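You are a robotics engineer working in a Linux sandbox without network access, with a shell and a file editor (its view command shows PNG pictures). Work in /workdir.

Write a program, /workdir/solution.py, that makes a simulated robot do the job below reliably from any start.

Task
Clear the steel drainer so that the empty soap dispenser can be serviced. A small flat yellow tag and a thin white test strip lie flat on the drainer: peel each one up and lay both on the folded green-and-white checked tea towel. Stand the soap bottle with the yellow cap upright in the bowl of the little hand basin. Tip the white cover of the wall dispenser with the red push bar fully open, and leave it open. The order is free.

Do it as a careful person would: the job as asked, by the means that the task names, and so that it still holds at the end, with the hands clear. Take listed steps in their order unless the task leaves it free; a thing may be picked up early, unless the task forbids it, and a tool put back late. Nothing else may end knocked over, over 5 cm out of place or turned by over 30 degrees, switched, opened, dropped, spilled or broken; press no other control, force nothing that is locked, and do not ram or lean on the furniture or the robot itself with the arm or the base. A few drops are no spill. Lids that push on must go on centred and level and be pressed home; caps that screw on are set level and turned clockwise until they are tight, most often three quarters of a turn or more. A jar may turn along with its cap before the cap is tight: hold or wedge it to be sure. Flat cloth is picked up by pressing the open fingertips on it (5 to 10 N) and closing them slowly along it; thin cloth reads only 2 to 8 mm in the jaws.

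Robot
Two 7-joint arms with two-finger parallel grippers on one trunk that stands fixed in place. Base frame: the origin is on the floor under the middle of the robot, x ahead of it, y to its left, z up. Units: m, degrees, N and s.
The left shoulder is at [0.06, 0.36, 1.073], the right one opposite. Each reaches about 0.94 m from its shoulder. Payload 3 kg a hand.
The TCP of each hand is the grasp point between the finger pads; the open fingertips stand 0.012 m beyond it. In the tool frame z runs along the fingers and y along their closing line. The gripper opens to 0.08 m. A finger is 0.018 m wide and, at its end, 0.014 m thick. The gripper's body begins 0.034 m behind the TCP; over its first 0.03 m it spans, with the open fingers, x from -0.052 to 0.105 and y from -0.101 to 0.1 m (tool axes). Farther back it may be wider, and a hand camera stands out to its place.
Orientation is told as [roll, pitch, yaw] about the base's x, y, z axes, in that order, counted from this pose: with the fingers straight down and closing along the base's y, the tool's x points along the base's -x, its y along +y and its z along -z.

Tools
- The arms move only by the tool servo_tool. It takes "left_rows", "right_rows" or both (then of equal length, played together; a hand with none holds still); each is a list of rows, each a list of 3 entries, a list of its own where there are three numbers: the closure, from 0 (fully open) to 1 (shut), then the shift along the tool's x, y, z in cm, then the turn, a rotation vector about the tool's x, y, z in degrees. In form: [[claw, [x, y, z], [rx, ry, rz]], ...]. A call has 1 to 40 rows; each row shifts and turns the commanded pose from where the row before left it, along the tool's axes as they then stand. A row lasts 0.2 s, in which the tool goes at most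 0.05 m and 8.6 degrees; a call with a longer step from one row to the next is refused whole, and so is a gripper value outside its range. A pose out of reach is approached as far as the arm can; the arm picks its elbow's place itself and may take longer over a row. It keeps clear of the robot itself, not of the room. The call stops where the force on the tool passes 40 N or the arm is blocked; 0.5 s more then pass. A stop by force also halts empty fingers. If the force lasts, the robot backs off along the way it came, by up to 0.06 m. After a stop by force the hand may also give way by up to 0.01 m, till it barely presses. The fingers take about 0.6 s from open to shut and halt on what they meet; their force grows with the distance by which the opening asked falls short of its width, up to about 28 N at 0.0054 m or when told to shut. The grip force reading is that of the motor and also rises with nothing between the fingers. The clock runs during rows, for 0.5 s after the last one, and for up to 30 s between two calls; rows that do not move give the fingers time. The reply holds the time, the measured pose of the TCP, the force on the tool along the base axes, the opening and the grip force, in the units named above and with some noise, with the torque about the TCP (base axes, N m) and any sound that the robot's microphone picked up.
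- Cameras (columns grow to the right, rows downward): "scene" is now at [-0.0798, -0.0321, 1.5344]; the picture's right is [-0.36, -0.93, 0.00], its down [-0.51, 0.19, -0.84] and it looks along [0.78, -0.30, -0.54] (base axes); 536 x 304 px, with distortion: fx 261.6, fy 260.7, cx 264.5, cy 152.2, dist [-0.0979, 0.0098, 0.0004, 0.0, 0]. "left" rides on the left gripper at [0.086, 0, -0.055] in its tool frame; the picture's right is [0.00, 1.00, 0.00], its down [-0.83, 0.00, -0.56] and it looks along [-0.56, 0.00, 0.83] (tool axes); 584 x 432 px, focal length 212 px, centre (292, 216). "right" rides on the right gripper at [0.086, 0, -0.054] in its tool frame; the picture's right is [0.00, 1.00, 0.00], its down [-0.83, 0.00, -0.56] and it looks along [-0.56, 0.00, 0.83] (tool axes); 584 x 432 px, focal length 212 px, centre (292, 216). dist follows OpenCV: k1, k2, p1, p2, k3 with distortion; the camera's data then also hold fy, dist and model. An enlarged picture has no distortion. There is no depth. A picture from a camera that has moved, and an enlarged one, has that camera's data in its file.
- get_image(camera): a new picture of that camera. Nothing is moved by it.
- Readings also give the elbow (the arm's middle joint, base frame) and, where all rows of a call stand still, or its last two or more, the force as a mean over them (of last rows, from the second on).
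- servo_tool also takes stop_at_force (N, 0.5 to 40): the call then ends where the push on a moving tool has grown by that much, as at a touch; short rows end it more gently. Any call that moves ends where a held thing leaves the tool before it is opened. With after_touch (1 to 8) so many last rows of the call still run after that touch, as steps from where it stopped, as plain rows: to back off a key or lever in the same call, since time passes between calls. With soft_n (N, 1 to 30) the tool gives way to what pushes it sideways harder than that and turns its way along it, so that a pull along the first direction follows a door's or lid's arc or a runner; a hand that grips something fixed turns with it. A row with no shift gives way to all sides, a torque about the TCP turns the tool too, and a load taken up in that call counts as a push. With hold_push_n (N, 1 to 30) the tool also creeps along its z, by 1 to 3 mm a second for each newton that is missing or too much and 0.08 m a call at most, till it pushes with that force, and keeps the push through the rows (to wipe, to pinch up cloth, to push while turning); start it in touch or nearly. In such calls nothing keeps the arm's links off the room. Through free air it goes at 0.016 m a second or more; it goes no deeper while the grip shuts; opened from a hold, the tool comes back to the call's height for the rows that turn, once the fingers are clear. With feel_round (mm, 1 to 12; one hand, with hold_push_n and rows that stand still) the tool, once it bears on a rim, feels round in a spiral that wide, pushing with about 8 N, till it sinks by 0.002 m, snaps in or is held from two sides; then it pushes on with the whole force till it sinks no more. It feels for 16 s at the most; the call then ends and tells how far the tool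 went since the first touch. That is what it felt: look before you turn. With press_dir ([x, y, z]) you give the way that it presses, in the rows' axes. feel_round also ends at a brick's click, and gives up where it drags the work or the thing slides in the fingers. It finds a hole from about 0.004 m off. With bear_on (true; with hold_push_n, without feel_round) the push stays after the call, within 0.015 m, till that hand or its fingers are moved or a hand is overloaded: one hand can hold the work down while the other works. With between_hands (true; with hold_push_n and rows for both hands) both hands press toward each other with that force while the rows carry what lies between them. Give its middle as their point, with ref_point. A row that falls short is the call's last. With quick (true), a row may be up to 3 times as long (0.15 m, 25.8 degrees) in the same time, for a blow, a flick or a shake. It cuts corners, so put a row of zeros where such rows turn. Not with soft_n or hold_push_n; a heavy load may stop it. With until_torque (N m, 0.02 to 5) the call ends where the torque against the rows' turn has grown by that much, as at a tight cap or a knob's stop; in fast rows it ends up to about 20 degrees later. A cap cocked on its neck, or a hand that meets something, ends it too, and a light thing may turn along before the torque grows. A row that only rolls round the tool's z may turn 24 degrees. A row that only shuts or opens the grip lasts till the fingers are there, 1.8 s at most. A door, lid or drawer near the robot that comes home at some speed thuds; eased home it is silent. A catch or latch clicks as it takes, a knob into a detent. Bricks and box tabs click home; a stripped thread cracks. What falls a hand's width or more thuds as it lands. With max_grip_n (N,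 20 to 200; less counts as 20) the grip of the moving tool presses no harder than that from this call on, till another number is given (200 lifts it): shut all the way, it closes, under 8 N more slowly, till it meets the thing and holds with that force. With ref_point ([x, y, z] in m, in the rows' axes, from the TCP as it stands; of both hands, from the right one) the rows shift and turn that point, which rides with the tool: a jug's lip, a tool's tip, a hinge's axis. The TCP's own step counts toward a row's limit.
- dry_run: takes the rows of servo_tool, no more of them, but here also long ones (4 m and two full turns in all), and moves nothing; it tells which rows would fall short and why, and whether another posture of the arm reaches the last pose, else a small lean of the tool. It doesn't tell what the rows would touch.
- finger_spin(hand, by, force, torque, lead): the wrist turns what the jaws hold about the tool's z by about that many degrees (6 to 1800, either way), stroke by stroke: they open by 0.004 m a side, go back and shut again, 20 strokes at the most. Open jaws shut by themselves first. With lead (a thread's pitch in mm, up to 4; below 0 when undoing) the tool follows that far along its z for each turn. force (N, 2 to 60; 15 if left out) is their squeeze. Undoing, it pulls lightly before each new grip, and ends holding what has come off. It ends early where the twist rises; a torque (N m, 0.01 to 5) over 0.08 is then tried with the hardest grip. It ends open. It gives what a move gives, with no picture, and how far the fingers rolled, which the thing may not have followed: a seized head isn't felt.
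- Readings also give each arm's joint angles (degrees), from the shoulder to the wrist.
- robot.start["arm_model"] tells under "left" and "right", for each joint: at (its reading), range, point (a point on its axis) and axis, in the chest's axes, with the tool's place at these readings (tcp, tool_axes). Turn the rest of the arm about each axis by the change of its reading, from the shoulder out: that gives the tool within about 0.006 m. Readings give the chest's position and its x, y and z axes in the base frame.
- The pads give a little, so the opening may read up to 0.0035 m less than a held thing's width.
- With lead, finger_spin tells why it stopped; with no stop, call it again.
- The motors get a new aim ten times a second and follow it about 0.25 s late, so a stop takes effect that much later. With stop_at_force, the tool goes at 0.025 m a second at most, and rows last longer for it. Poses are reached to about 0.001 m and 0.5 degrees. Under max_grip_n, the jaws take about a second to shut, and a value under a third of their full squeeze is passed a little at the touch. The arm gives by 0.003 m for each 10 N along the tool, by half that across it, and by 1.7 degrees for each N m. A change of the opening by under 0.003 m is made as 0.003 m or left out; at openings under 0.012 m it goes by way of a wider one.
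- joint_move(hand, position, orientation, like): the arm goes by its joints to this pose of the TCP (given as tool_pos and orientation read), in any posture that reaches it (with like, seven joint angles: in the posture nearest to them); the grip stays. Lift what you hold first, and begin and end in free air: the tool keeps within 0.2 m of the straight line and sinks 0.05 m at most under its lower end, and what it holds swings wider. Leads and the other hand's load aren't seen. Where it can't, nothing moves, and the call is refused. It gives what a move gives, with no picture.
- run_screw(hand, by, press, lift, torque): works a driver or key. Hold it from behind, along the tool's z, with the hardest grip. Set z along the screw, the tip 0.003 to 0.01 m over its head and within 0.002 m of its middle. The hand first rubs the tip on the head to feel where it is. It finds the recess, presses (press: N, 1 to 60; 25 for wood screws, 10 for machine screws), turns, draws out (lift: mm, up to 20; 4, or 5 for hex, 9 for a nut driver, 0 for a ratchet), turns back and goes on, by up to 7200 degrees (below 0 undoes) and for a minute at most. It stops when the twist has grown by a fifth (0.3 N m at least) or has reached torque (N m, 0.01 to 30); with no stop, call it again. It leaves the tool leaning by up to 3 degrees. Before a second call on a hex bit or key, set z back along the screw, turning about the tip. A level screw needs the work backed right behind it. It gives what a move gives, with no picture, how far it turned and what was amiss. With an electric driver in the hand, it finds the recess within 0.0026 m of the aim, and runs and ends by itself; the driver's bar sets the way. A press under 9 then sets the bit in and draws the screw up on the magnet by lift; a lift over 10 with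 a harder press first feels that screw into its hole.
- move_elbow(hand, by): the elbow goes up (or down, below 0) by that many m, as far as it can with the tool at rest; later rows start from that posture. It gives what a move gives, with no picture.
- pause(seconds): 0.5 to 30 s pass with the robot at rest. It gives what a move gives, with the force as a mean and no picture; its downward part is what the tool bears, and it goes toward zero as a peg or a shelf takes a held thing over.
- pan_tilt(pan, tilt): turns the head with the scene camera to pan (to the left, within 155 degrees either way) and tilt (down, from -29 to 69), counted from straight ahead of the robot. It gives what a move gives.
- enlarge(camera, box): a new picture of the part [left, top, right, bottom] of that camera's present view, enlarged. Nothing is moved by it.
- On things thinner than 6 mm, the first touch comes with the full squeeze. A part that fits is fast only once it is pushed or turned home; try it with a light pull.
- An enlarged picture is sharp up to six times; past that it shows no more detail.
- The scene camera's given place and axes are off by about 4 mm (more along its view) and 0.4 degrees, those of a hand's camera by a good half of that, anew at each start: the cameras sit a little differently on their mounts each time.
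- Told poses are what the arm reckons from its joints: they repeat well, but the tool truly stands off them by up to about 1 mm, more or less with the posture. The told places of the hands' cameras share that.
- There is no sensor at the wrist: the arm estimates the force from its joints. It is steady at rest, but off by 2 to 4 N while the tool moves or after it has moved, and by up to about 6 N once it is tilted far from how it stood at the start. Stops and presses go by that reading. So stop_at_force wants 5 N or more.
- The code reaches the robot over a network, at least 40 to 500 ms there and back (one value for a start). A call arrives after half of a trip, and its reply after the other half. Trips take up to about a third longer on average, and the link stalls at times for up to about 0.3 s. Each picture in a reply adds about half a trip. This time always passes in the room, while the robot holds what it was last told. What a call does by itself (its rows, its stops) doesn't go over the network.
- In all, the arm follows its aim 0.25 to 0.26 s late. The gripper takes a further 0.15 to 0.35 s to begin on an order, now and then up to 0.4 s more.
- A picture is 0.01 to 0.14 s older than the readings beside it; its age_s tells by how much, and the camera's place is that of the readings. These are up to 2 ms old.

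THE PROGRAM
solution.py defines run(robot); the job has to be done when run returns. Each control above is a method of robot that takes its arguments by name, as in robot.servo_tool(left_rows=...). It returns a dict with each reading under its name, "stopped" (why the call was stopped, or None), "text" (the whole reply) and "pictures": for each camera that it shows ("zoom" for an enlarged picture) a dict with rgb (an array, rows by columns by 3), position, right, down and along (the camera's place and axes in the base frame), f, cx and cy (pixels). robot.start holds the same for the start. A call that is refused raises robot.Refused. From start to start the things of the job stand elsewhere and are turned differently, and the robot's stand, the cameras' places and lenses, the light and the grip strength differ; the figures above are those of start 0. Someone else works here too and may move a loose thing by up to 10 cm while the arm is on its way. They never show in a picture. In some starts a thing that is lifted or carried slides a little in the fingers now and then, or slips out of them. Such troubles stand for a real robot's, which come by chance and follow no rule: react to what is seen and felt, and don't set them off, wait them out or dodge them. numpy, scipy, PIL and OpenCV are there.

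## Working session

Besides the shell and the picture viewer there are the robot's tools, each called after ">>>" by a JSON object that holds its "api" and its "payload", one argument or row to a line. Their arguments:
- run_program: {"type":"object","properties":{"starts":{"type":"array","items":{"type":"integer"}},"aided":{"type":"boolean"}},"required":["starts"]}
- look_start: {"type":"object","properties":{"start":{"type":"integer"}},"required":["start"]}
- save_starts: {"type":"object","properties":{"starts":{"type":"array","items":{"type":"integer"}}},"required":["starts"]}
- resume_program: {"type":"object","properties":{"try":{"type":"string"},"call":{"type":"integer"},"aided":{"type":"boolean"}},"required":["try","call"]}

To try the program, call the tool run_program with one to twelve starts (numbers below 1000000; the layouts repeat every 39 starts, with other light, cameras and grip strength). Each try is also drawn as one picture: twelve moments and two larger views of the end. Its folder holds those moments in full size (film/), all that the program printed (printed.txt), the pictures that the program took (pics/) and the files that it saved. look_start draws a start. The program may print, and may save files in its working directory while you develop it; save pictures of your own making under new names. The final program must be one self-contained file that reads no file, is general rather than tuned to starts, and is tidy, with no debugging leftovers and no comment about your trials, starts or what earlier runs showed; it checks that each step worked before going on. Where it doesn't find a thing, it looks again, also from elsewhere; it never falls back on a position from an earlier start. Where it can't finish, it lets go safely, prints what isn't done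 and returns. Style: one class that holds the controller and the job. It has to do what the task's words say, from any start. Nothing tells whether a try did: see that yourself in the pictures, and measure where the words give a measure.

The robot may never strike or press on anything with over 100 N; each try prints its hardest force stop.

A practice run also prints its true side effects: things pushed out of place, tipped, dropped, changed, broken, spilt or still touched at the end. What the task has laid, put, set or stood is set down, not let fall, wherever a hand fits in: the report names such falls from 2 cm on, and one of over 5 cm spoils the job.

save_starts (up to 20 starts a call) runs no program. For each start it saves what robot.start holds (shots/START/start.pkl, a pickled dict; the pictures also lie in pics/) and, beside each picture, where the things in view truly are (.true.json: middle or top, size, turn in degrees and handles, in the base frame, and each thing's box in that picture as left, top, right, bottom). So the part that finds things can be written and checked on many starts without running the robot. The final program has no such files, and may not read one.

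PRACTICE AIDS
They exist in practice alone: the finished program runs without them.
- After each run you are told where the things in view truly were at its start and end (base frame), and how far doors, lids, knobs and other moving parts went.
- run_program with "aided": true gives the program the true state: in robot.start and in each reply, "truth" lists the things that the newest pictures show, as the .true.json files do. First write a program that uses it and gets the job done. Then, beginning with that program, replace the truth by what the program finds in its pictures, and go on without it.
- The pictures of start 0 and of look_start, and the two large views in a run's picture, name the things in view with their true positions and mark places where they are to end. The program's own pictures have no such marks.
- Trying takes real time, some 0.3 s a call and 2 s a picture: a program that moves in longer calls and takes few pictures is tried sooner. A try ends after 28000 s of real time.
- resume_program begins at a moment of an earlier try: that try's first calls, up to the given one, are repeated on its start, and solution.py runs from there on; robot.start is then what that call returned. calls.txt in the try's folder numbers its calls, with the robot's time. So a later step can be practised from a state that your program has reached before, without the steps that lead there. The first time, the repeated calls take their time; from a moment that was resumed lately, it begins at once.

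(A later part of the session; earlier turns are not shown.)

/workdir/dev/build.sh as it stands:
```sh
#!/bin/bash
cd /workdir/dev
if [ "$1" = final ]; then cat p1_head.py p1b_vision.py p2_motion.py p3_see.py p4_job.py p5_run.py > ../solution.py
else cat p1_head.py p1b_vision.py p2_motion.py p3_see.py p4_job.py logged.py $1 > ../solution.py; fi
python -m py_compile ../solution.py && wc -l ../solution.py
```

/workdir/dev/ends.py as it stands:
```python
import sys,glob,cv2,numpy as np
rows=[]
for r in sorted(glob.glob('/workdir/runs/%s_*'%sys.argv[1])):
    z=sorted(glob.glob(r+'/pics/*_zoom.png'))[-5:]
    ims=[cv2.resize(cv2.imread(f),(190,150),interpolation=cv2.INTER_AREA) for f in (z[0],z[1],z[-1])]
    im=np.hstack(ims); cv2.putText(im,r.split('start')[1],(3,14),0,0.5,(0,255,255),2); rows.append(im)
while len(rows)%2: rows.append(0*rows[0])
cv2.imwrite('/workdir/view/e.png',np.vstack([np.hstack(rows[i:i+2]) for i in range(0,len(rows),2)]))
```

```bash
cd /workdir/dev; cat exp_topple.py; ./build.sh exp_topple.py; ls -d ../runs/04[5-9]* ../runs/05[0-2]* | tr '\n' ' '
```

```text
def topple(self, sign):
    t = self.true("bottle"); self.things["bottle"] = t
    d = heading(t.yaw + np.pi / 2); d = d * np.sign(d @ (np.array([-0.25, 0.13, t.at[2]]) - t.at)) * sign
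    end = t.at + 0.18 * d
    if not (DRAINER[0] < end[0] < DRAINER[1] and DRAINER[2] - 0.01 < end[1] < DRAINER[3]): return False
    self.pushed = np.arctan2(d[1], d[0]); options = []
    for hand, yaw, lean in product(HANDS, np.radians(range(0, 360, 30)), LEANS[:4]):
        R = downward(yaw, lean); p = t.at + 0.143 * UP
        options.append(dict(hand=hand, way=[(p - 0.04 * d + 0.07 * UP, R), (p - 0.04 * d, R), (p + 0.05 * d, R), (p + 0.05 * d + 0.07 * UP, R)], gap=0, cost=abs(lean)))
    plan = self.choose(options, ["bottle"])
    if not plan: return False
    hand = self.take_up(plan, "topple"); self.snap(hand)
    if np.linalg.norm(self.true("bottle").at - t.at) > 0.005:
        self.park(hand); return topple(self, sign)
    self.servo(hand, plan["way"][1:], 0.01); self.call("pause", seconds=1); self.park(hand)
    self.things.pop("bottle", None); self.vouched.discard("bottle")
    return True

for k in ("tag", "strip", "cover"): del STEPS[k]
TRIES = 14
FLAT_ = FLAT
_work = Dev.work
def work(self, name):
    todo = self.__dict__.setdefault("todo", [1, -1])
    t = self.th.get(NAMES["bottle"])
    while todo and t and t["tilt"] < 10:
        if topple(self, todo.pop(0)):
            self.flag("toppled"); return
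    _work(self, name)
Dev.work = work
_right = Dev.right_bottle
def right(self):
    self.kind = "fallen"; _right(self); self.snap(next(iter(self.busy))); self.flag("righted tilt %s" % self.th[NAMES["bottle"]]["tilt"])
Dev.right_bottle = right
def survey(self):
    self.kind = "survey"; self.things.pop(FALLEN, None)
    known = self.things.get("bottle"); found = known and self.inspect("bottle", known.at)
    if not found and not (known and "bottle" in self.vouched):
        self.things.pop("bottle", None); found = self.scan("bottle", self.gaze(list(product(DRAINER[:2], DRAINER[2:], (DRAINER_Z, 1.06)))))
    if found: self.things["bottle"] = found[1]
    log("SURVEY", self.things)
Dev.survey = survey
1669 ../solution.py
../runs/045_start101 ../runs/045_start2037 ../runs/045_start205 ../runs/045_start309 ../runs/045_start413 ../runs/045_start517 ../runs/046_start2030 ../runs/046_start2037 ../runs/046_start205 ../runs/046_start309 ../runs/046_start413 ../runs/046_start517 ../runs/047_start101 ../runs/047_start2036 ../runs/047_start2037 ../runs/047_start2038 ../runs/047_start2041 ../runs/047_start309 ../runs/048_start2044 ../runs/048_start2045 ../runs/048_start2046 ../runs/048_start2048 ../runs/048_start2049 ../runs/048_start2050 ../runs/048_start2052 ../runs/048_start2053 ../runs/048_start2056 ../runs/048_start2057 ../runs/048_start2060 ../runs/048_start2061 ../runs/049_start2031 ../runs/049_start2035 ../runs/049_start2039 ../runs/049_start2043 ../runs/049_start2047 ../runs/049_start2051 ../runs/049_start2054 ../runs/049_start2055 ../runs/049_start2059 ../runs/049_start2063 ../runs/049_start2064 ../runs/049_start2065 ../runs/050_start3900 ../runs/050_start3901 ../runs/050_start3902 ../runs/050_start3904 ../runs/050_start3905 ../runs/050_start3906 ../runs/050_start3908 ../runs/050_start3909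 ../runs/050_start3910 ../runs/050_start3912 ../runs/050_start3913 ../runs/050_start3914 ../runs/051_start3916 ../runs/051_start3917 ../runs/051_start3918 ../runs/051_start3920 ../runs/051_start3921 ../runs/051_start3922 ../runs/051_start3924 ../runs/051_start3925 ../runs/051_start3928 ../runs/051_start3929 ../runs/051_start3930 ../runs/051_start3940 ../runs/052_start3921 
```

>>> {"api": "run_program", "payload": {
  "starts": [2037,2038,309,2036],
  "aided": true
}}

```text
start 2037: the program ran to its end; ended at 334 s after 186 calls; force stops 0; side effects: none; picture: runs/077_start2037/film.png
truly, at the start (base frame, m): plastic code tag middle [0.533, 0.31, 0.913], turned 153.0 degrees; folded tea towel middle [0.629, 0.779, 0.92], turned -139.0 degrees; sanitiser test stick middle [0.397, 0.373, 0.914], turned 116.0 degrees; hand soap refill middle [0.534, 0.578, 0.984], turned 22.0 degrees; hand soap dispenser cover middle [0.879, 0.092, 1.306], turned to 0.0 degrees (shut 0.0, open 85.0); upper linen drawer middle [0.623, -0.59, 1.074], slid to 0.0 (shut 0.0, open 0.336); hand sanitiser push bar middle [0.841, -0.086, 1.18], slid to -0.0 (shut 0.0, open 0.012); hand sanitiser dispenser cover middle [0.879, -0.086, 1.306], turned to 0.0 degrees (shut 0.0, open 85.0)
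truly, at the end (base frame, m): plastic code tag middle [0.533, 0.31, 0.913], turned 153.0 degrees; folded tea towel middle [0.629, 0.779, 0.92], turned -139.0 degrees; sanitiser test stick middle [0.397, 0.373, 0.914], turned 116.0 degrees; hand soap refill middle [0.764, -0.012, 0.852], turned -10.0 degrees; hand soap dispenser cover middle [0.879, 0.092, 1.306], turned to 0.0 degrees (shut 0.0, open 85.0); upper linen drawer middle [0.623, -0.59, 1.074], slid to 0.0 (shut 0.0, open 0.336)
truly, parts that move: hand soap dispenser cover turns from 0 (shut) to 85 (open) degrees: 0 at the start, 0 to 0 on the way, 0 at the end; upper linen drawer slides from 0 (shut) to 336 (open) mm: 0 at the start, 0 to 0 on the way, 0 at the end; hand sanitiser push bar slides from 0 (shut) to 12 (open) mm: -0 at the start, -0 to -0 on the way, -0 at the end; hand sanitiser dispenser cover turns from 0 (shut) to 85 (open) degrees: 0 at the start, 0 to 0 on the way, 0 at the end; hand soap push bar slides from 0 (shut) to 12 (open) mm: -0 at the start, -0 to -0 on the way, -0 at the end; right door of the right wall cupboard slides from 0 (shut) to 380 (open) mm: 0 at the start, 0 to 0 on the way, 0 at the end
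The job is done.
room err [-7.3 -3. ] yaw -0.12 -> [0.7 0.5]  | ['toppled', 'false bottle 0.82 #7', 'righted tilt 0', 'toppled', 'search bottle', 'righted tilt 0']

start 2038: the program ran to its end; ended at 314 s after 177 calls; force stops 0; side effects: none; picture: runs/077_start2038/film.png
truly, at the start (base frame, m): plastic code tag middle [0.321, -0.002, 0.913], turned -65.0 degrees; folded tea towel middle [0.514, 0.377, 0.92], turned 124.0 degrees; sanitiser test stick middle [0.402, 0.056, 0.914], turned -108.0 degrees; hand soap refill middle [0.649, 0.022, 0.984], turned -7.0 degrees; hand basin top [0.768, -0.387, 0.78], turned -90.0 degrees; hand soap dispenser cover middle [0.879, -0.308, 1.306], turned to 0.0 degrees (shut 0.0, open 85.0)
truly, at the end (base frame, m): plastic code tag middle [0.321, -0.002, 0.913], turned -65.0 degrees; folded tea towel middle [0.514, 0.377, 0.92], turned 124.0 degrees; sanitiser test stick middle [0.402, 0.056, 0.914], turned -108.0 degrees; hand soap refill middle [0.765, -0.412, 0.852], turned -64.0 degrees; hand basin top [0.768, -0.387, 0.78], turned -90.0 degrees; hand soap dispenser cover middle [0.879, -0.308, 1.306], turned to 0.0 degrees (shut 0.0, open 85.0)
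truly, parts that move: hand soap dispenser cover turns from 0 (shut) to 85 (open) degrees: 0 at the start, 0 to 0 on the way, 0 at the end; right door of the right wall cupboard slides from 0 (shut) to 380 (open) mm: 0 at the start, 0 to 0 on the way, 0 at the end; hand soap push bar slides from 0 (shut) to 12 (open) mm: -0 at the start, -0 to -0 on the way, -0 at the end; hand sanitiser dispenser cover turns from 0 (shut) to 85 (open) degrees: 0 at the start, 0 to 0 on the way, 0 at the end; hand sanitiser push bar slides from 0 (shut) to 12 (open) mm: -0 at the start, -0 to -0 on the way, -0 at the end
Trouble: the bottle is not in the fingers.
The job is done.
room err [ 1.1 -0.4] yaw -0.13 -> [-0.  -0.5]  | ['toppled', 'search bottle', 'righted tilt 0']

start 309: the program ran to its end; ended at 236 s after 142 calls; force stops 0; side effects: none; picture: runs/077_start309/film.png
truly, at the start (base frame, m): plastic code tag middle [0.6, 0.313, 0.913], turned -21.0 degrees; folded tea towel middle [0.662, 0.48, 0.92], turned -49.0 degrees; sanitiser test stick middle [0.389, 0.479, 0.914], turned -77.0 degrees; hand soap refill middle [0.591, 0.216, 0.984], turned 123.0 degrees; hand soap dispenser cover middle [0.879, -0.008, 1.306], turned to 0.0 degrees (shut 0.0, open 85.0); hand sanitiser push bar middle [0.841, -0.186, 1.18], slid to -0.0 (shut 0.0, open 0.012); hand sanitiser dispenser cover middle [0.879, -0.186, 1.306], turned to 0.0 degrees (shut 0.0, open 85.0); upper linen drawer middle [0.623, -0.69, 1.074], slid to 0.0 (shut 0.0, open 0.336)
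truly, at the end (base frame, m): plastic code tag middle [0.6, 0.313, 0.913], turned -21.0 degrees; folded tea towel middle [0.662, 0.48, 0.92], turned -49.0 degrees; sanitiser test stick middle [0.389, 0.479, 0.914], turned -77.0 degrees; hand soap refill middle [0.768, -0.112, 0.852], turned 152.0 degrees; hand basin top [0.768, -0.087, 0.78], turned -90.0 degrees; hand soap dispenser cover middle [0.879, -0.008, 1.306], turned to 0.0 degrees (shut 0.0, open 85.0); upper linen drawer middle [0.623, -0.69, 1.074], slid to 0.0 (shut 0.0, open 0.336)
truly, parts that move: hand soap dispenser cover turns from 0 (shut) to 85 (open) degrees: 0 at the start, 0 to 0 on the way, 0 at the end; hand sanitiser push bar slides from 0 (shut) to 12 (open) mm: -0 at the start, -0 to -0 on the way, -0 at the end; hand sanitiser dispenser cover turns from 0 (shut) to 85 (open) degrees: 0 at the start, 0 to 0 on the way, 0 at the end; upper linen drawer slides from 0 (shut) to 336 (open) mm: 0 at the start, 0 to 0 on the way, 0 at the end; hand soap push bar slides from 0 (shut) to 12 (open) mm: -0 at the start, -0 to -0 on the way, -0 at the end; right door of the right wall cupboard slides from 0 (shut) to 380 (open) mm: 0 at the start, 0 to 0 on the way, 0 at the end
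The job is done.
room err [ 5. -1.] yaw -0.09 -> [-1.6 -0.6]  | ['toppled', 'search bottle', 'righted tilt 0']

start 2036: the program ran to its end; ended at 1058 s after 673 calls; force stops 0; side effects: soap unit refill tipped; picture: runs/077_start2036/film.png
truly, at the start (base frame, m): plastic code tag middle [0.489, -0.092, 0.913], turned -79.0 degrees; folded tea towel middle [0.703, -0.24, 0.92], turned -124.0 degrees; sanitiser test stick middle [0.467, 0.049, 0.914], turned -147.0 degrees; hand soap refill middle [0.529, -0.291, 0.984], turned -138.0 degrees; hand basin top [0.411, -0.605, 0.78], turned -135.0 degrees; hand soap dispenser cover middle [0.545, -0.627, 1.306], turned to 0.0 degrees (shut 0.0, open 85.0)
truly, at the end (base frame, m): plastic code tag middle [0.489, -0.092, 0.913], turned -79.0 degrees; folded tea towel middle [0.703, -0.24, 0.92], turned -124.0 degrees; sanitiser test stick middle [0.467, 0.049, 0.914], turned -147.0 degrees; hand soap refill middle [0.595, -0.364, 0.939], turned -137.0 degrees; hand basin top [0.411, -0.605, 0.78], turned -135.0 degrees; hand soap dispenser cover middle [0.545, -0.627, 1.306], turned to 0.0 degrees (shut 0.0, open 85.0)
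truly, parts that move: hand soap dispenser cover turns from 0 (shut) to 85 (open) degrees: 0 at the start, 0 to 0 on the way, 0 at the end; hand soap push bar slides from 0 (shut) to 12 (open) mm: -0 at the start, -0 to -0 on the way, -0 at the end; hand sanitiser dispenser cover turns from 0 (shut) to 85 (open) degrees: 0 at the start, 0 to 0 on the way, 0 at the end; hand sanitiser push bar slides from 0 (shut) to 12 (open) mm: -0 at the start, -0 to -0 on the way, -0 at the end
Trouble: neither arm can take the fallen bottle.
Trouble: neither arm can take the fallen bottle.
Trouble: neither arm can take the fallen bottle.
Trouble: the hand does not see the bottle where it was.
Trouble: neither arm can take the fallen bottle.
Trouble: neither arm can take the fallen bottle.
Trouble: neither arm can take the fallen bottle.
Trouble: the hand does not see the bottle where it was.
Trouble: neither arm can take the fallen bottle.
Trouble: the bottle is nowhere to be seen.
Trouble: the hand does not see the bottle where it was.
Trouble: the hand does not see the bottle where it was.
Trouble: neither arm can take the fallen bottle.
Not done: stand the soap bottle in the basin.
room err [0.5 8.5] yaw 0.34 -> [1.5 0.5]  | ['toppled', 'search bottle', 'search bottle', 'search bottle', 'search bottle', 'false bottle 0.95 #41', 'false bottle 0.88 #42', 'search bottle', 'search bottle', 'search bottle', 'search bottle', 'false bottle 0.83 #78', 'search bottle', 'search bottle', 'search bottle', 'false bottle 0.84 #108', 'false bottle 0.96 #109', 'search bottle', 'false bottle 0.84 #116', 'false bottle 0.85 #117', 'search bottle']
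```

```bash
cd /workdir/dev; ./build.sh final; awk 'length>120' ../solution.py | wc -l; mkdir -p v8; cp p1_head.py p1b_vision.py p2_motion.py p3_see.py p4_job.py p5_run.py v8/; cp ../solution.py final_v8.txt; diff final_v7.txt final_v8.txt
```

```text
1537 ../solution.py
0
103a104
> BOTTLES = ("bottle", FALLEN)
342a344,348
> def ranked(sightings):
>     """Sightings in the order of their scores, best first."""
>     return sorted(sightings, key=lambda sighting: -sighting[0])
> 
> 
931,934c937,939
<         found = [(score, thing) for level in levels
<                  for score, thing in candidates(view, name, np.append(around[:2], level), radius)
<                  if self.may_be(view, name, thing)]
<         return sorted(found, key=lambda sighting: -sighting[0])
---
>         return ranked((score, thing) for level in levels
>                       for score, thing in candidates(view, name, np.append(around[:2], level), radius)
>                       if self.may_be(view, name, thing))
948a954,955
>         if name in BOTTLES:     # the outline changes with the line of sight, so each is judged again where it is
>             seen = ranked(again for _, thing in seen[:3] for again in self.sightings(view, name, thing.at, 0.01)[:1])
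994d1000
<         hints = [hint for tile in tiles(3) for hint in self.sightings(overview, name, tile, 0.125)]
996c1002
<         for score, thing in sorted(hints, key=lambda hint: -hint[0]):
---
>         for score, thing in ranked(hint for tile in tiles(3) for hint in self.sightings(overview, name, tile, 0.125)):
1029a1036,1054
>     def may_have_fallen(self, name):
>         """Whether it is the bottle, and a try with it has gone wrong."""
>         return name == "bottle" and self.tries[name] > 1
> 
>     def pick_out(self, view, name, place):
>         """Finds a thing in a picture from above, at a place or else round it; tells whether it did."""
>         guises = BOTTLES if self.may_have_fallen(name) else (name,)
>         quarters = [place + [*way, 0] for way in product((-0.1, 0.1), repeat=2)]
>         for middles, radius in (([place], 0.02), (quarters, 0.11)):
>             seen = [(guise, self.recognise(view, guise, middle, radius)) for guise, middle in product(guises, middles)]
>             best = ranked((*found, guise) for guise, found in seen if found)
>             if best:
>                 _, thing, guise = best[0]
>                 self.things = {other: known for other, known in self.things.items() if other not in guises}
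>                 self.things[guise] = thing
>                 self.vouched.add(guise)
>                 return True
>         return False
> 
1039,1049c1064
<         view = self.snap(self.take_up(plan, f"look for the {name}"))
<         for guise in (FALLEN, name) if name == "bottle" else (name,):
<             found = [self.recognise(view, guise, place, 0.02)]
<             if not any(found):
<                 found = [self.recognise(view, guise, place + [*way, 0], 0.11) for way in product((-0.1, 0.1), repeat=2)]
<             if any(found):
<                 self.things.pop(name, None)
<                 self.things[guise] = max(filter(None, found), key=lambda sighting: sighting[0])[1]
<                 self.vouched.add(guise)
<                 return True
<         return False
---
>         return self.pick_out(self.snap(self.take_up(plan, f"look for the {name}")), name, place)
1461c1476
<         if name == "bottle" and (self.tries[name] > 1 or FALLEN in self.things):
---
>         if self.may_have_fallen(name):
1503c1518
<                 for hand in HANDS:
---
>                 for hand in 2 * HANDS:      # an arm that was stopped on its way gets a second turn
```

>>> {"api": "run_program", "payload": {
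  "starts": [4002,4003,4004,4005,4006,4007,4008,4009,4010,4011,4012,4013]
}}

```text
start 4002: the program ran to its end; ended at 381 s after 206 calls; force stops 0; side effects: none; picture: runs/078_start4002/film.png
truly, at the start (base frame, m): plastic code tag middle [0.347, -0.052, 0.913], turned 38.0 degrees; folded tea towel middle [0.764, 0.257, 0.92], turned -35.0 degrees; sanitiser test stick middle [0.322, 0.272, 0.914], turned -96.0 degrees; hand soap refill middle [0.605, -0.043, 0.984], turned -60.0 degrees; hand basin top [0.768, -0.387, 0.78], turned -90.0 degrees; hand soap dispenser cover middle [0.879, -0.308, 1.306], turned to 0.0 degrees (shut 0.0, open 85.0)
truly, at the end (base frame, m): plastic code tag middle [0.774, 0.216, 0.93], turned 40.0 degrees; folded tea towel middle [0.764, 0.257, 0.92], turned -36.0 degrees; sanitiser test stick middle [0.744, 0.262, 0.931], turned -154.0 degrees; hand soap refill middle [0.765, -0.411, 0.852], turned -107.0 degrees; hand soap dispenser cover middle [0.84, -0.308, 1.448], turned to 85.0 degrees (shut 0.0, open 85.0); hand soap push bar middle [0.712, -0.308, 1.474], slid to -0.0 (shut 0.0, open 0.012)
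truly, parts that move: hand soap dispenser cover turns from 0 (shut) to 85 (open) degrees: 0 at the start, 0 to 85 on the way, 85 at the end; right door of the right wall cupboard slides from 0 (shut) to 380 (open) mm: 0 at the start, 0 to 0 on the way, 0 at the end; hand sanitiser dispenser cover turns from 0 (shut) to 85 (open) degrees: 0 at the start, 0 to 0 on the way, 0 at the end; hand sanitiser push bar slides from 0 (shut) to 12 (open) mm: -0 at the start, -0 to -0 on the way, -0 at the end; hand soap push bar slides from 0 (shut) to 12 (open) mm: -0 at the start, -0 to -0 on the way, -0 at the end
Trouble: the bottle is not in the fingers.
The job is done.

start 4003: the program ran to its end; ended at 315 s after 166 calls; force stops 0; side effects: none; picture: runs/078_start4003/film.png
truly, at the start (base frame, m): plastic code tag middle [0.547, -0.19, 0.913], turned -45.0 degrees; folded tea towel middle [0.701, 0.194, 0.92], turned -155.0 degrees; sanitiser test stick middle [0.399, -0.192, 0.914], turned 164.0 degrees; hand soap refill middle [0.501, -0.04, 0.984], turned 163.0 degrees; hand soap dispenser cover middle [0.879, -0.408, 1.306], turned to 0.0 degrees (shut 0.0, open 85.0)
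truly, at the end (base frame, m): plastic code tag middle [0.721, 0.229, 0.93], turned -51.0 degrees; folded tea towel middle [0.701, 0.194, 0.92], turned -155.0 degrees; sanitiser test stick middle [0.694, 0.187, 0.931], turned 158.0 degrees; hand soap refill middle [0.764, -0.516, 0.852], turned 128.0 degrees; hand soap dispenser cover middle [0.84, -0.408, 1.448], turned to 85.0 degrees (shut 0.0, open 85.0); hand soap push bar middle [0.712, -0.408, 1.475], slid to -0.0 (shut 0.0, open 0.012); hand sanitiser dispenser cover middle [0.879, -0.586, 1.306], turned to 0.0 degrees (shut 0.0, open 85.0); hand sanitiser push bar middle [0.841, -0.586, 1.18], slid to -0.0 (shut 0.0, open 0.012)
truly, parts that move: hand soap dispenser cover turns from 0 (shut) to 85 (open) degrees: 0 at the start, 0 to 85 on the way, 85 at the end; hand sanitiser dispenser cover turns from 0 (shut) to 85 (open) degrees: 0 at the start, 0 to 0 on the way, 0 at the end; hand sanitiser push bar slides from 0 (shut) to 12 (open) mm: -0 at the start, -0 to -0 on the way, -0 at the end; hand soap push bar slides from 0 (shut) to 12 (open) mm: -0 at the start, -0 to -0 on the way, -0 at the end; sink tap spout turns from 0 (shut) to 88 (open) degrees: 0 at the start, 0 to 0 on the way, 0 at the end; sink tap lever turns from 0 (shut) to 30 (open) degrees: -0 at the start, -0 to -0 on the way, -0 at the end
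The job is done.

start 4004: the program ran to its end; ended at 259 s after 170 calls; force stops 0; side effects: none; picture: runs/078_start4004/film.png
truly, at the start (base frame, m): plastic code tag middle [0.484, 0.094, 0.913], turned 70.0 degrees; folded tea towel middle [0.796, 0.39, 0.92], turned 133.0 degrees; sanitiser test stick middle [0.449, 0.489, 0.914], turned 87.0 degrees; hand soap refill middle [0.767, 0.161, 0.984], turned -131.0 degrees; hand soap dispenser cover middle [0.929, -0.158, 1.306], turned to 0.0 degrees (shut 0.0, open 85.0)
truly, at the end (base frame, m): plastic code tag middle [0.767, 0.408, 0.93], turned 56.0 degrees; folded tea towel middle [0.796, 0.39, 0.92], turned 133.0 degrees; sanitiser test stick middle [0.818, 0.377, 0.931], turned 74.0 degrees; hand soap refill middle [0.82, -0.261, 0.852], turned -166.0 degrees; hand soap dispenser cover middle [0.89, -0.158, 1.448], turned to 85.0 degrees (shut 0.0, open 85.0); hand soap push bar middle [0.762, -0.158, 1.475], slid to -0.0 (shut 0.0, open 0.012)
truly, parts that move: hand soap dispenser cover turns from 0 (shut) to 85 (open) degrees: 0 at the start, 0 to 85 on the way, 85 at the end; hand soap push bar slides from 0 (shut) to 12 (open) mm: -0 at the start, -0 to -0 on the way, -0 at the end; hand sanitiser dispenser cover turns from 0 (shut) to 85 (open) degrees: 0 at the start, 0 to 0 on the way, 0 at the end; hand sanitiser push bar slides from 0 (shut) to 12 (open) mm: -0 at the start, -0 to -0 on the way, -0 at the end; right door of the right wall cupboard slides from 0 (shut) to 380 (open) mm: 0 at the start, 0 to 0 on the way, 0 at the end
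The job is done.

start 4005: the program ran to its end; ended at 261 s after 171 calls; force stops 0; side effects: none; picture: runs/078_start4005/film.png
truly, at the start (base frame, m): plastic code tag middle [0.435, -0.057, 0.913], turned -158.0 degrees; folded tea towel middle [0.766, 0.063, 0.92], turned -147.0 degrees; sanitiser test stick middle [0.539, 0.021, 0.914], turned -161.0 degrees; hand soap refill middle [0.81, -0.339, 0.984], turned -36.0 degrees; hand soap dispenser cover middle [0.686, -0.627, 1.306], turned to 0.0 degrees (shut 0.0, open 85.0)
truly, at the end (base frame, m): plastic code tag middle [0.74, 0.028, 0.93], turned 122.0 degrees; folded tea towel middle [0.766, 0.063, 0.92], turned -147.0 degrees; sanitiser test stick middle [0.753, 0.088, 0.931], turned -179.0 degrees; hand soap refill middle [0.531, -0.62, 0.852], turned -71.0 degrees; hand soap dispenser cover middle [0.659, -0.6, 1.448], turned to 85.0 degrees (shut 0.0, open 85.0); hand soap push bar middle [0.568, -0.509, 1.474], slid to -0.0 (shut 0.0, open 0.012)
truly, parts that move: hand soap dispenser cover turns from 0 (shut) to 85 (open) degrees: 0 at the start, 0 to 85 on the way, 85 at the end; hand soap push bar slides from 0 (shut) to 12 (open) mm: -0 at the start, -0 to -0 on the way, -0 at the end; hand sanitiser dispenser cover turns from 0 (shut) to 85 (open) degrees: 0 at the start, 0 to 0 on the way, 0 at the end; hand sanitiser push bar slides from 0 (shut) to 12 (open) mm: -0 at the start, -0 to -0 on the way, -0 at the end
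The job is done.

start 4006: the program ran to its end; ended at 284 s after 179 calls; force stops 0; side effects: none; picture: runs/078_start4006/film.png
truly, at the start (base frame, m): plastic code tag middle [0.449, 0.284, 0.913], turned 44.0 degrees; folded tea towel middle [0.618, 0.673, 0.92], turned -145.0 degrees; sanitiser test stick middle [0.335, 0.43, 0.914], turned 109.0 degrees; hand soap refill middle [0.455, 0.428, 0.984], turned 79.0 degrees; hand basin top [0.768, -0.087, 0.78], turned -90.0 degrees; hand soap dispenser cover middle [0.879, -0.008, 1.306], turned to 0.0 degrees (shut 0.0, open 85.0); hand sanitiser push bar middle [0.841, -0.186, 1.18], slid to -0.0 (shut 0.0, open 0.012); hand sanitiser dispenser cover middle [0.879, -0.186, 1.306], turned to 0.0 degrees (shut 0.0, open 85.0); upper linen drawer middle [0.623, -0.69, 1.074], slid to 0.0 (shut 0.0, open 0.336)
truly, at the end (base frame, m): plastic code tag middle [0.581, 0.698, 0.93], turned 48.0 degrees; folded tea towel middle [0.618, 0.673, 0.92], turned -145.0 degrees; sanitiser test stick middle [0.63, 0.673, 0.931], turned 78.0 degrees; hand soap refill middle [0.766, -0.112, 0.852], turned 9.0 degrees; hand soap dispenser cover middle [0.84, -0.008, 1.448], turned to 85.0 degrees (shut 0.0, open 85.0); upper linen drawer middle [0.623, -0.69, 1.074], slid to 0.0 (shut 0.0, open 0.336)
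truly, parts that move: hand soap dispenser cover turns from 0 (shut) to 85 (open) degrees: 0 at the start, 0 to 85 on the way, 85 at the end; hand sanitiser push bar slides from 0 (shut) to 12 (open) mm: -0 at the start, -0 to -0 on the way, -0 at the end; hand sanitiser dispenser cover turns from 0 (shut) to 85 (open) degrees: 0 at the start, 0 to 0 on the way, 0 at the end; upper linen drawer slides from 0 (shut) to 336 (open) mm: 0 at the start, 0 to 0 on the way, 0 at the end; hand soap push bar slides from 0 (shut) to 12 (open) mm: -0 at the start, -0 to -0 on the way, -0 at the end
The job is done.

start 4007: the program ran to its end; ended at 391 s after 238 calls; force stops 0; side effects: none; picture: runs/078_start4007/film.png
truly, at the start (base frame, m): plastic code tag middle [0.394, 0.361, 0.913], turned -153.0 degrees; folded tea towel middle [0.626, 0.715, 0.92], turned 44.0 degrees; sanitiser test stick middle [0.365, 0.669, 0.914], turned 102.0 degrees; hand soap refill middle [0.604, 0.363, 0.984], turned 95.0 degrees; hand basin top [0.718, -0.037, 0.78], turned -90.0 degrees; hand soap dispenser cover middle [0.829, 0.042, 1.306], turned to 0.0 degrees (shut 0.0, open 85.0); hand sanitiser push bar middle [0.791, -0.136, 1.18], slid to -0.0 (shut 0.0, open 0.012); hand sanitiser dispenser cover middle [0.829, -0.136, 1.306], turned to 0.0 degrees (shut 0.0, open 85.0); upper linen drawer middle [0.573, -0.64, 1.074], slid to 0.0 (shut 0.0, open 0.336)
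truly, at the end (base frame, m): plastic code tag middle [0.621, 0.676, 0.93], turned 147.0 degrees; folded tea towel middle [0.626, 0.715, 0.92], turned 44.0 degrees; sanitiser test stick middle [0.649, 0.727, 0.931], turned 162.0 degrees; hand soap refill middle [0.715, -0.064, 0.852], turned 95.0 degrees; hand soap dispenser cover middle [0.79, 0.042, 1.448], turned to 85.0 degrees (shut 0.0, open 85.0); upper linen drawer middle [0.573, -0.64, 1.074], slid to 0.0 (shut 0.0, open 0.336)
truly, parts that move: hand soap dispenser cover turns from 0 (shut) to 85 (open) degrees: 0 at the start, 0 to 85 on the way, 85 at the end; hand sanitiser push bar slides from 0 (shut) to 12 (open) mm: -0 at the start, -0 to -0 on the way, -0 at the end; hand sanitiser dispenser cover turns from 0 (shut) to 85 (open) degrees: 0 at the start, 0 to 0 on the way, 0 at the end; upper linen drawer slides from 0 (shut) to 336 (open) mm: 0 at the start, 0 to 0 on the way, 0 at the end; right door of the right wall cupboard slides from 0 (shut) to 380 (open) mm: 0 at the start, 0 to 0 on the way, 0 at the end; left door of the right wall cupboard slides from 0 (shut) to 380 (open) mm: 0 at the start, 0 to 0 on the way, 0 at the end; hand soap push bar slides from 0 (shut) to 12 (open) mm: -0 at the start, -0 to -0 on the way, -0 at the end
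Trouble: the bottle is not in the fingers.
Trouble: the tag is not in the fingers.
The job is done.

start 4008: the program ran to its end; ended at 269 s after 171 calls; force stops 0; side effects: none; picture: runs/078_start4008/film.png
truly, at the start (base frame, m): plastic code tag middle [0.432, -0.019, 0.913], turned 67.0 degrees; folded tea towel middle [0.751, -0.257, 0.92], turned -32.0 degrees; sanitiser test stick middle [0.578, 0.014, 0.914], turned -168.0 degrees; hand soap refill middle [0.451, -0.338, 0.984], turned -16.0 degrees; hand basin top [0.34, -0.746, 0.78], turned -135.0 degrees; hand soap dispenser cover middle [0.474, -0.768, 1.306], turned to 0.0 degrees (shut 0.0, open 85.0)
truly, at the end (base frame, m): plastic code tag middle [0.785, -0.264, 0.93], turned 71.0 degrees; folded tea towel middle [0.751, -0.257, 0.92], turned -32.0 degrees; sanitiser test stick middle [0.727, -0.251, 0.931], turned -93.0 degrees; hand soap refill middle [0.32, -0.762, 0.852], turned 19.0 degrees; hand soap dispenser cover middle [0.447, -0.741, 1.448], turned to 85.0 degrees (shut 0.0, open 85.0); hand soap push bar middle [0.356, -0.65, 1.475], slid to -0.0 (shut 0.0, open 0.012)
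truly, parts that move: hand soap dispenser cover turns from 0 (shut) to 85 (open) degrees: 0 at the start, 0 to 85 on the way, 85 at the end; towel dispenser cover turns from 0 (shut) to 54 (open) degrees: 0 at the start, 0 to 0 on the way, 0 at the end; hand sanitiser dispenser cover turns from 0 (shut) to 85 (open) degrees: 0 at the start, 0 to 0 on the way, 0 at the end; hand soap push bar slides from 0 (shut) to 12 (open) mm: -0 at the start, -0 to -0 on the way, -0 at the end; hand sanitiser push bar slides from 0 (shut) to 12 (open) mm: -0 at the start, -0 to -0 on the way, -0 at the end; right door of the right wall cupboard slides from 0 (shut) to 380 (open) mm: 0 at the start, 0 to 0 on the way, 0 at the end
The job is done.

start 4009: the program ran to its end; ended at 301 s after 176 calls; force stops 0; side effects: none; picture: runs/078_start4009/film.png
truly, at the start (base frame, m): plastic code tag middle [0.564, 0.067, 0.913], turned -127.0 degrees; folded tea towel middle [0.798, -0.019, 0.92], turned 71.0 degrees; sanitiser test stick middle [0.638, 0.066, 0.914], turned 36.0 degrees; hand soap refill middle [0.699, -0.277, 0.984], turned 109.0 degrees; hand basin top [0.552, -0.605, 0.78], turned -135.0 degrees; hand soap dispenser cover middle [0.686, -0.627, 1.306], turned to 0.0 degrees (shut 0.0, open 85.0)
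truly, at the end (base frame, m): plastic code tag middle [0.818, -0.074, 0.93], turned -19.0 degrees; folded tea towel middle [0.798, -0.019, 0.92], turned 71.0 degrees; sanitiser test stick middle [0.788, -0.016, 0.931], turned 38.0 degrees; hand soap refill middle [0.532, -0.623, 0.852], turned 74.0 degrees; hand soap dispenser cover middle [0.659, -0.6, 1.448], turned to 85.0 degrees (shut 0.0, open 85.0); hand soap push bar middle [0.568, -0.509, 1.474], slid to -0.0 (shut 0.0, open 0.012)
truly, parts that move: hand soap dispenser cover turns from 0 (shut) to 85 (open) degrees: 0 at the start, 0 to 85 on the way, 85 at the end; towel dispenser cover turns from 0 (shut) to 54 (open) degrees: 0 at the start, 0 to 0 on the way, 0 at the end; hand soap push bar slides from 0 (shut) to 12 (open) mm: -0 at the start, -0 to -0 on the way, -0 at the end; hand sanitiser dispenser cover turns from 0 (shut) to 85 (open) degrees: 0 at the start, 0 to 0 on the way, 0 at the end; hand sanitiser push bar slides from 0 (shut) to 12 (open) mm: -0 at the start, -0 to -0 on the way, -0 at the end
The job is done.

start 4010: the program ran to its end; ended at 491 s after 255 calls; force stops 0; side effects: none; picture: runs/078_start4010/film.png
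truly, at the start (base frame, m): plastic code tag middle [0.343, -0.098, 0.913], turned -28.0 degrees; folded tea towel middle [0.771, -0.226, 0.92], turned 25.0 degrees; sanitiser test stick middle [0.479, -0.051, 0.914], turned 173.0 degrees; hand soap refill middle [0.421, -0.334, 0.984], turned -114.0 degrees; hand basin top [0.34, -0.746, 0.78], turned -135.0 degrees; hand soap dispenser cover middle [0.474, -0.768, 1.306], turned to 0.0 degrees (shut 0.0, open 85.0)
truly, at the end (base frame, m): plastic code tag middle [0.756, -0.266, 0.93], turned -52.0 degrees; folded tea towel middle [0.771, -0.226, 0.92], turned 25.0 degrees; sanitiser test stick middle [0.794, -0.224, 0.931], turned 142.0 degrees; hand soap refill middle [0.318, -0.761, 0.852], turned -77.0 degrees; hand soap dispenser cover middle [0.446, -0.74, 1.446], turned to 83.7 degrees (shut 0.0, open 85.0); hand soap push bar middle [0.355, -0.649, 1.469], slid to -0.0 (shut 0.0, open 0.012)
truly, parts that move: hand soap dispenser cover turns from 0 (shut) to 85 (open) degrees: 0 at the start, 0 to 83.9 on the way, 83.7 at the end; hand sanitiser dispenser cover turns from 0 (shut) to 85 (open) degrees: 0 at the start, 0 to 0 on the way, 0 at the end; hand sanitiser push bar slides from 0 (shut) to 12 (open) mm: -0 at the start, -0 to -0 on the way, -0 at the end; hand soap push bar slides from 0 (shut) to 12 (open) mm: -0 at the start, -0 to -0 on the way, -0 at the end; right door of the right wall cupboard slides from 0 (shut) to 380 (open) mm: 0 at the start, 0 to 0 on the way, 0 at the end
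Trouble: the tag is not in the fingers.
Trouble: the tag is not in the fingers.
The job is done.

start 4011: the program ran to its end; ended at 324 s after 173 calls; force stops 0; side effects: none; picture: runs/078_start4011/film.png
truly, at the start (base frame, m): plastic code tag middle [0.559, 0.017, 0.913], turned 69.0 degrees; folded tea towel middle [0.677, 0.204, 0.92], turned -64.0 degrees; sanitiser test stick middle [0.363, -0.069, 0.914], turned 66.0 degrees; hand soap refill middle [0.671, -0.347, 0.984], turned -90.0 degrees; hand basin top [0.411, -0.605, 0.78], turned -135.0 degrees; hand soap dispenser cover middle [0.545, -0.627, 1.306], turned to 0.0 degrees (shut 0.0, open 85.0)
truly, at the end (base frame, m): plastic code tag middle [0.697, 0.177, 0.93], turned 38.0 degrees; folded tea towel middle [0.677, 0.204, 0.92], turned -64.0 degrees; sanitiser test stick middle [0.66, 0.221, 0.931], turned 54.0 degrees; hand soap refill middle [0.392, -0.621, 0.852], turned -120.0 degrees; hand soap dispenser cover middle [0.518, -0.6, 1.448], turned to 85.0 degrees (shut 0.0, open 85.0); hand soap push bar middle [0.427, -0.509, 1.475], slid to -0.0 (shut 0.0, open 0.012)
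truly, parts that move: hand soap dispenser cover turns from 0 (shut) to 85 (open) degrees: 0 at the start, 0 to 85 on the way, 85 at the end; hand soap push bar slides from 0 (shut) to 12 (open) mm: -0 at the start, -0 to -0 on the way, -0 at the end; hand sanitiser dispenser cover turns from 0 (shut) to 85 (open) degrees: 0 at the start, 0 to 0 on the way, 0 at the end; hand sanitiser push bar slides from 0 (shut) to 12 (open) mm: -0 at the start, -0 to -0 on the way, -0 at the end; valve plunger slides from 0 (shut) to 5 (open) mm: -0 at the start, -0 to -0 on the way, -0 at the end
The job is done.

start 4012: the program ran to its end; ended at 282 s after 160 calls; force stops 0; side effects: none; picture: runs/078_start4012/film.png
truly, at the start (base frame, m): plastic code tag middle [0.355, 0.177, 0.913], turned 166.0 degrees; folded tea towel middle [0.673, 0.638, 0.92], turned -134.0 degrees; sanitiser test stick middle [0.345, 0.331, 0.914], turned 136.0 degrees; hand soap refill middle [0.495, 0.215, 0.984], turned 80.0 degrees; hand basin top [0.718, -0.137, 0.78], turned -90.0 degrees; hand soap dispenser cover middle [0.829, -0.058, 1.306], turned to 0.0 degrees (shut 0.0, open 85.0); hand sanitiser push bar middle [0.791, -0.236, 1.18], slid to -0.0 (shut 0.0, open 0.012); hand sanitiser dispenser cover middle [0.829, -0.236, 1.306], turned to 0.0 degrees (shut 0.0, open 85.0); hand soap push bar middle [0.791, -0.058, 1.18], slid to -0.0 (shut 0.0, open 0.012); upper linen drawer middle [0.573, -0.74, 1.074], slid to 0.0 (shut 0.0, open 0.336)
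truly, at the end (base frame, m): plastic code tag middle [0.659, 0.61, 0.93], turned 150.0 degrees; folded tea towel middle [0.673, 0.638, 0.92], turned -134.0 degrees; sanitiser test stick middle [0.681, 0.665, 0.931], turned 165.0 degrees; hand soap refill middle [0.716, -0.163, 0.852], turned 45.0 degrees; hand soap dispenser cover middle [0.79, -0.058, 1.448], turned to 85.0 degrees (shut 0.0, open 85.0); upper linen drawer middle [0.573, -0.74, 1.074], slid to 0.0 (shut 0.0, open 0.336)
truly, parts that move: hand soap dispenser cover turns from 0 (shut) to 85 (open) degrees: 0 at the start, 0 to 85 on the way, 85 at the end; hand sanitiser push bar slides from 0 (shut) to 12 (open) mm: -0 at the start, -0 to -0 on the way, -0 at the end; hand sanitiser dispenser cover turns from 0 (shut) to 85 (open) degrees: 0 at the start, 0 to 0 on the way, 0 at the end; hand soap push bar slides from 0 (shut) to 12 (open) mm: -0 at the start, -0 to -0 on the way, -0 at the end; upper linen drawer slides from 0 (shut) to 336 (open) mm: 0 at the start, 0 to 0 on the way, 0 at the end; right door of the right wall cupboard slides from 0 (shut) to 380 (open) mm: 0 at the start, 0 to 0 on the way, 0 at the end; left door of the right wall cupboard slides from 0 (shut) to 380 (open) mm: 0 at the start, 0 to 0 on the way, 0 at the end; sink tap spout turns from 0 (shut) to 88 (open) degrees: 0 at the start, 0 to 0 on the way, 0 at the end
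The job is done.

start 4013: the program ran to its end; ended at 317 s after 174 calls; force stops 0; side effects: none; picture: runs/078_start4013/film.png
truly, at the start (base frame, m): plastic code tag middle [0.366, -0.064, 0.913], turned 4.0 degrees; folded tea towel middle [0.846, -0.214, 0.92], turned -57.0 degrees; sanitiser test stick middle [0.619, 0.109, 0.914], turned 37.0 degrees; hand soap refill middle [0.621, -0.123, 0.984], turned 33.0 degrees; hand basin top [0.482, -0.604, 0.78], turned -135.0 degrees; hand soap dispenser cover middle [0.616, -0.627, 1.306], turned to 0.0 degrees (shut 0.0, open 85.0)
truly, at the end (base frame, m): plastic code tag middle [0.804, -0.2, 0.93], turned 34.0 degrees; folded tea towel middle [0.846, -0.214, 0.92], turned -57.0 degrees; sanitiser test stick middle [0.855, -0.237, 0.931], turned 60.0 degrees; hand soap refill middle [0.461, -0.621, 0.852], turned -2.0 degrees; hand basin top [0.482, -0.604, 0.78], turned -135.0 degrees; hand soap dispenser cover middle [0.588, -0.6, 1.448], turned to 85.0 degrees (shut 0.0, open 85.0); hand soap push bar middle [0.498, -0.509, 1.474], slid to -0.0 (shut 0.0, open 0.012)
truly, parts that move: hand soap dispenser cover turns from 0 (shut) to 85 (open) degrees: 0 at the start, 0 to 85 on the way, 85 at the end; hand soap push bar slides from 0 (shut) to 12 (open) mm: -0 at the start, -0 to -0 on the way, -0 at the end; hand sanitiser dispenser cover turns from 0 (shut) to 85 (open) degrees: 0 at the start, 0 to 0 on the way, 0 at the end; hand sanitiser push bar slides from 0 (shut) to 12 (open) mm: -0 at the start, -0 to -0 on the way, -0 at the end
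The job is done.
```

```bash
cd /workdir; python dev/ends.py 078; for r in 4010 4008 4013; do tail -32 runs/078_start$r/calls.txt | awk '{printf "%s:%s:%s ", $1,$2,substr($4,1,3)}'; echo; done; sed -n '/def servo/,/def view/p' solution.py; grep -h -A14 "=== WORK cover" runs/06[0-5]*/log.txt | grep -c servo; ls -d runs/*start32 runs/*start1 runs/*start30 runs/*start71
```

```text
224:431.5:joi 225:433.0:joi 226:434.5:joi 227:436.4:joi 228:438.1:joi 229:439.8:ser 230:440.2:get 231:442.2:ser 232:445.5:ser 233:454.4:ser 234:457.4:ser 235:460.6:ser 236:463.5:ser 237:465.3:ser 238:465.7:get 239:467.9:joi 240:469.7:joi 241:471.4:joi 242:473.1:joi 243:474.9:joi 244:476.6:joi 245:478.4:joi 246:479.8:pan 247:480.2:enl 248:482.5:pan 249:483.1:enl 250:485.4:pan 251:485.8:enl 252:487.6:pan 253:488.2:enl 254:490.5:pan 255:490.9:enl 
140:220.9:joi 141:221.9:joi 142:223.1:joi 143:224.3:joi 144:225.7:joi 145:227.1:ser 146:227.1:get 147:228.7:ser 148:231.4:ser 149:240.0:ser 150:242.6:ser 151:246.0:ser 152:248.4:ser 153:249.8:ser 154:249.8:get 155:252.2:joi 156:253.5:joi 157:255.0:joi 158:256.5:joi 159:257.8:joi 160:259.9:joi 161:261.2:joi 162:262.3:pan 163:262.3:enl 164:264.1:pan 165:264.1:enl 166:265.8:pan 167:265.8:enl 168:267.1:pan 169:267.1:enl 170:268.9:pan 171:269.0:enl 
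143:259.4:joi 144:260.7:joi 145:262.1:joi 146:263.4:joi 147:264.9:joi 148:266.4:joi 149:268.6:joi 150:270.3:ser 151:270.6:get 152:273.2:ser 153:276.3:ser 154:285.1:ser 155:288.0:ser 156:291.9:ser 157:294.6:ser 158:297.0:ser 159:297.3:get 160:299.1:joi 161:300.7:joi 162:302.2:joi 163:304.0:joi 164:305.5:joi 165:306.9:pan 166:307.2:enl 167:309.5:pan 168:309.8:enl 169:311.9:pan 170:312.2:enl 171:313.9:pan 172:314.2:enl 173:316.5:pan 174:316.9:enl 
    def servo(self, hand, way, length=0.03, angle=0.1, **options):
        """Moves the tool through the poses in straight lines; tells why it was stopped, if it was."""
        claw = float(np.clip(1 - self.gap[hand] / FULL_GAP, 0, 1))
        rows, last = [], self.pose(hand)
        for pose in way:
            for p, R in zip(*between(last, pose, steps(last, pose, length, angle))):
                swing = Rotation.from_matrix(last[1].T @ R).as_rotvec(degrees=True)
                rows.append([claw, (100 * (p - last[0]) @ last[1]).tolist(), swing.tolist()])
                last = p, R
        for first in range(0, len(rows), 40):
            stopped = self.call("servo_tool", **{hand + "_rows": rows[first:first + 40]}, **options)["stopped"]
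            if stopped:
                return stopped
        return None

    def glide(self, hand, way, length=0.03, angle=0.1):
        """Moves the tool through free air and checks that it got there."""
        stopped = self.servo(hand, way, length, angle)
        if stopped or steps(self.pose(hand), way[-1], 0.006, 0.06) > 1:
            raise Trouble(f"the {hand} hand fell short ({stopped or 'out of reach'})")

    def set_gap(self, hand, gap, **options):
        self.gap[hand] = gap
        claw = float(np.clip(1 - gap / FULL_GAP, 0, 1))
        self.call("servo_tool", **{hand + "_rows": [[claw, [0, 0, 0], [0, 0, 0]]] * 2}, **options)

    # ------------------------------------------------------------------ taking pictures

    def view(self, picture, camera, carrier):
25
runs/022_start1
runs/028_start1
runs/028_start30
runs/028_start32ls: cannot access 'runs/*start71': No such file or directory
```

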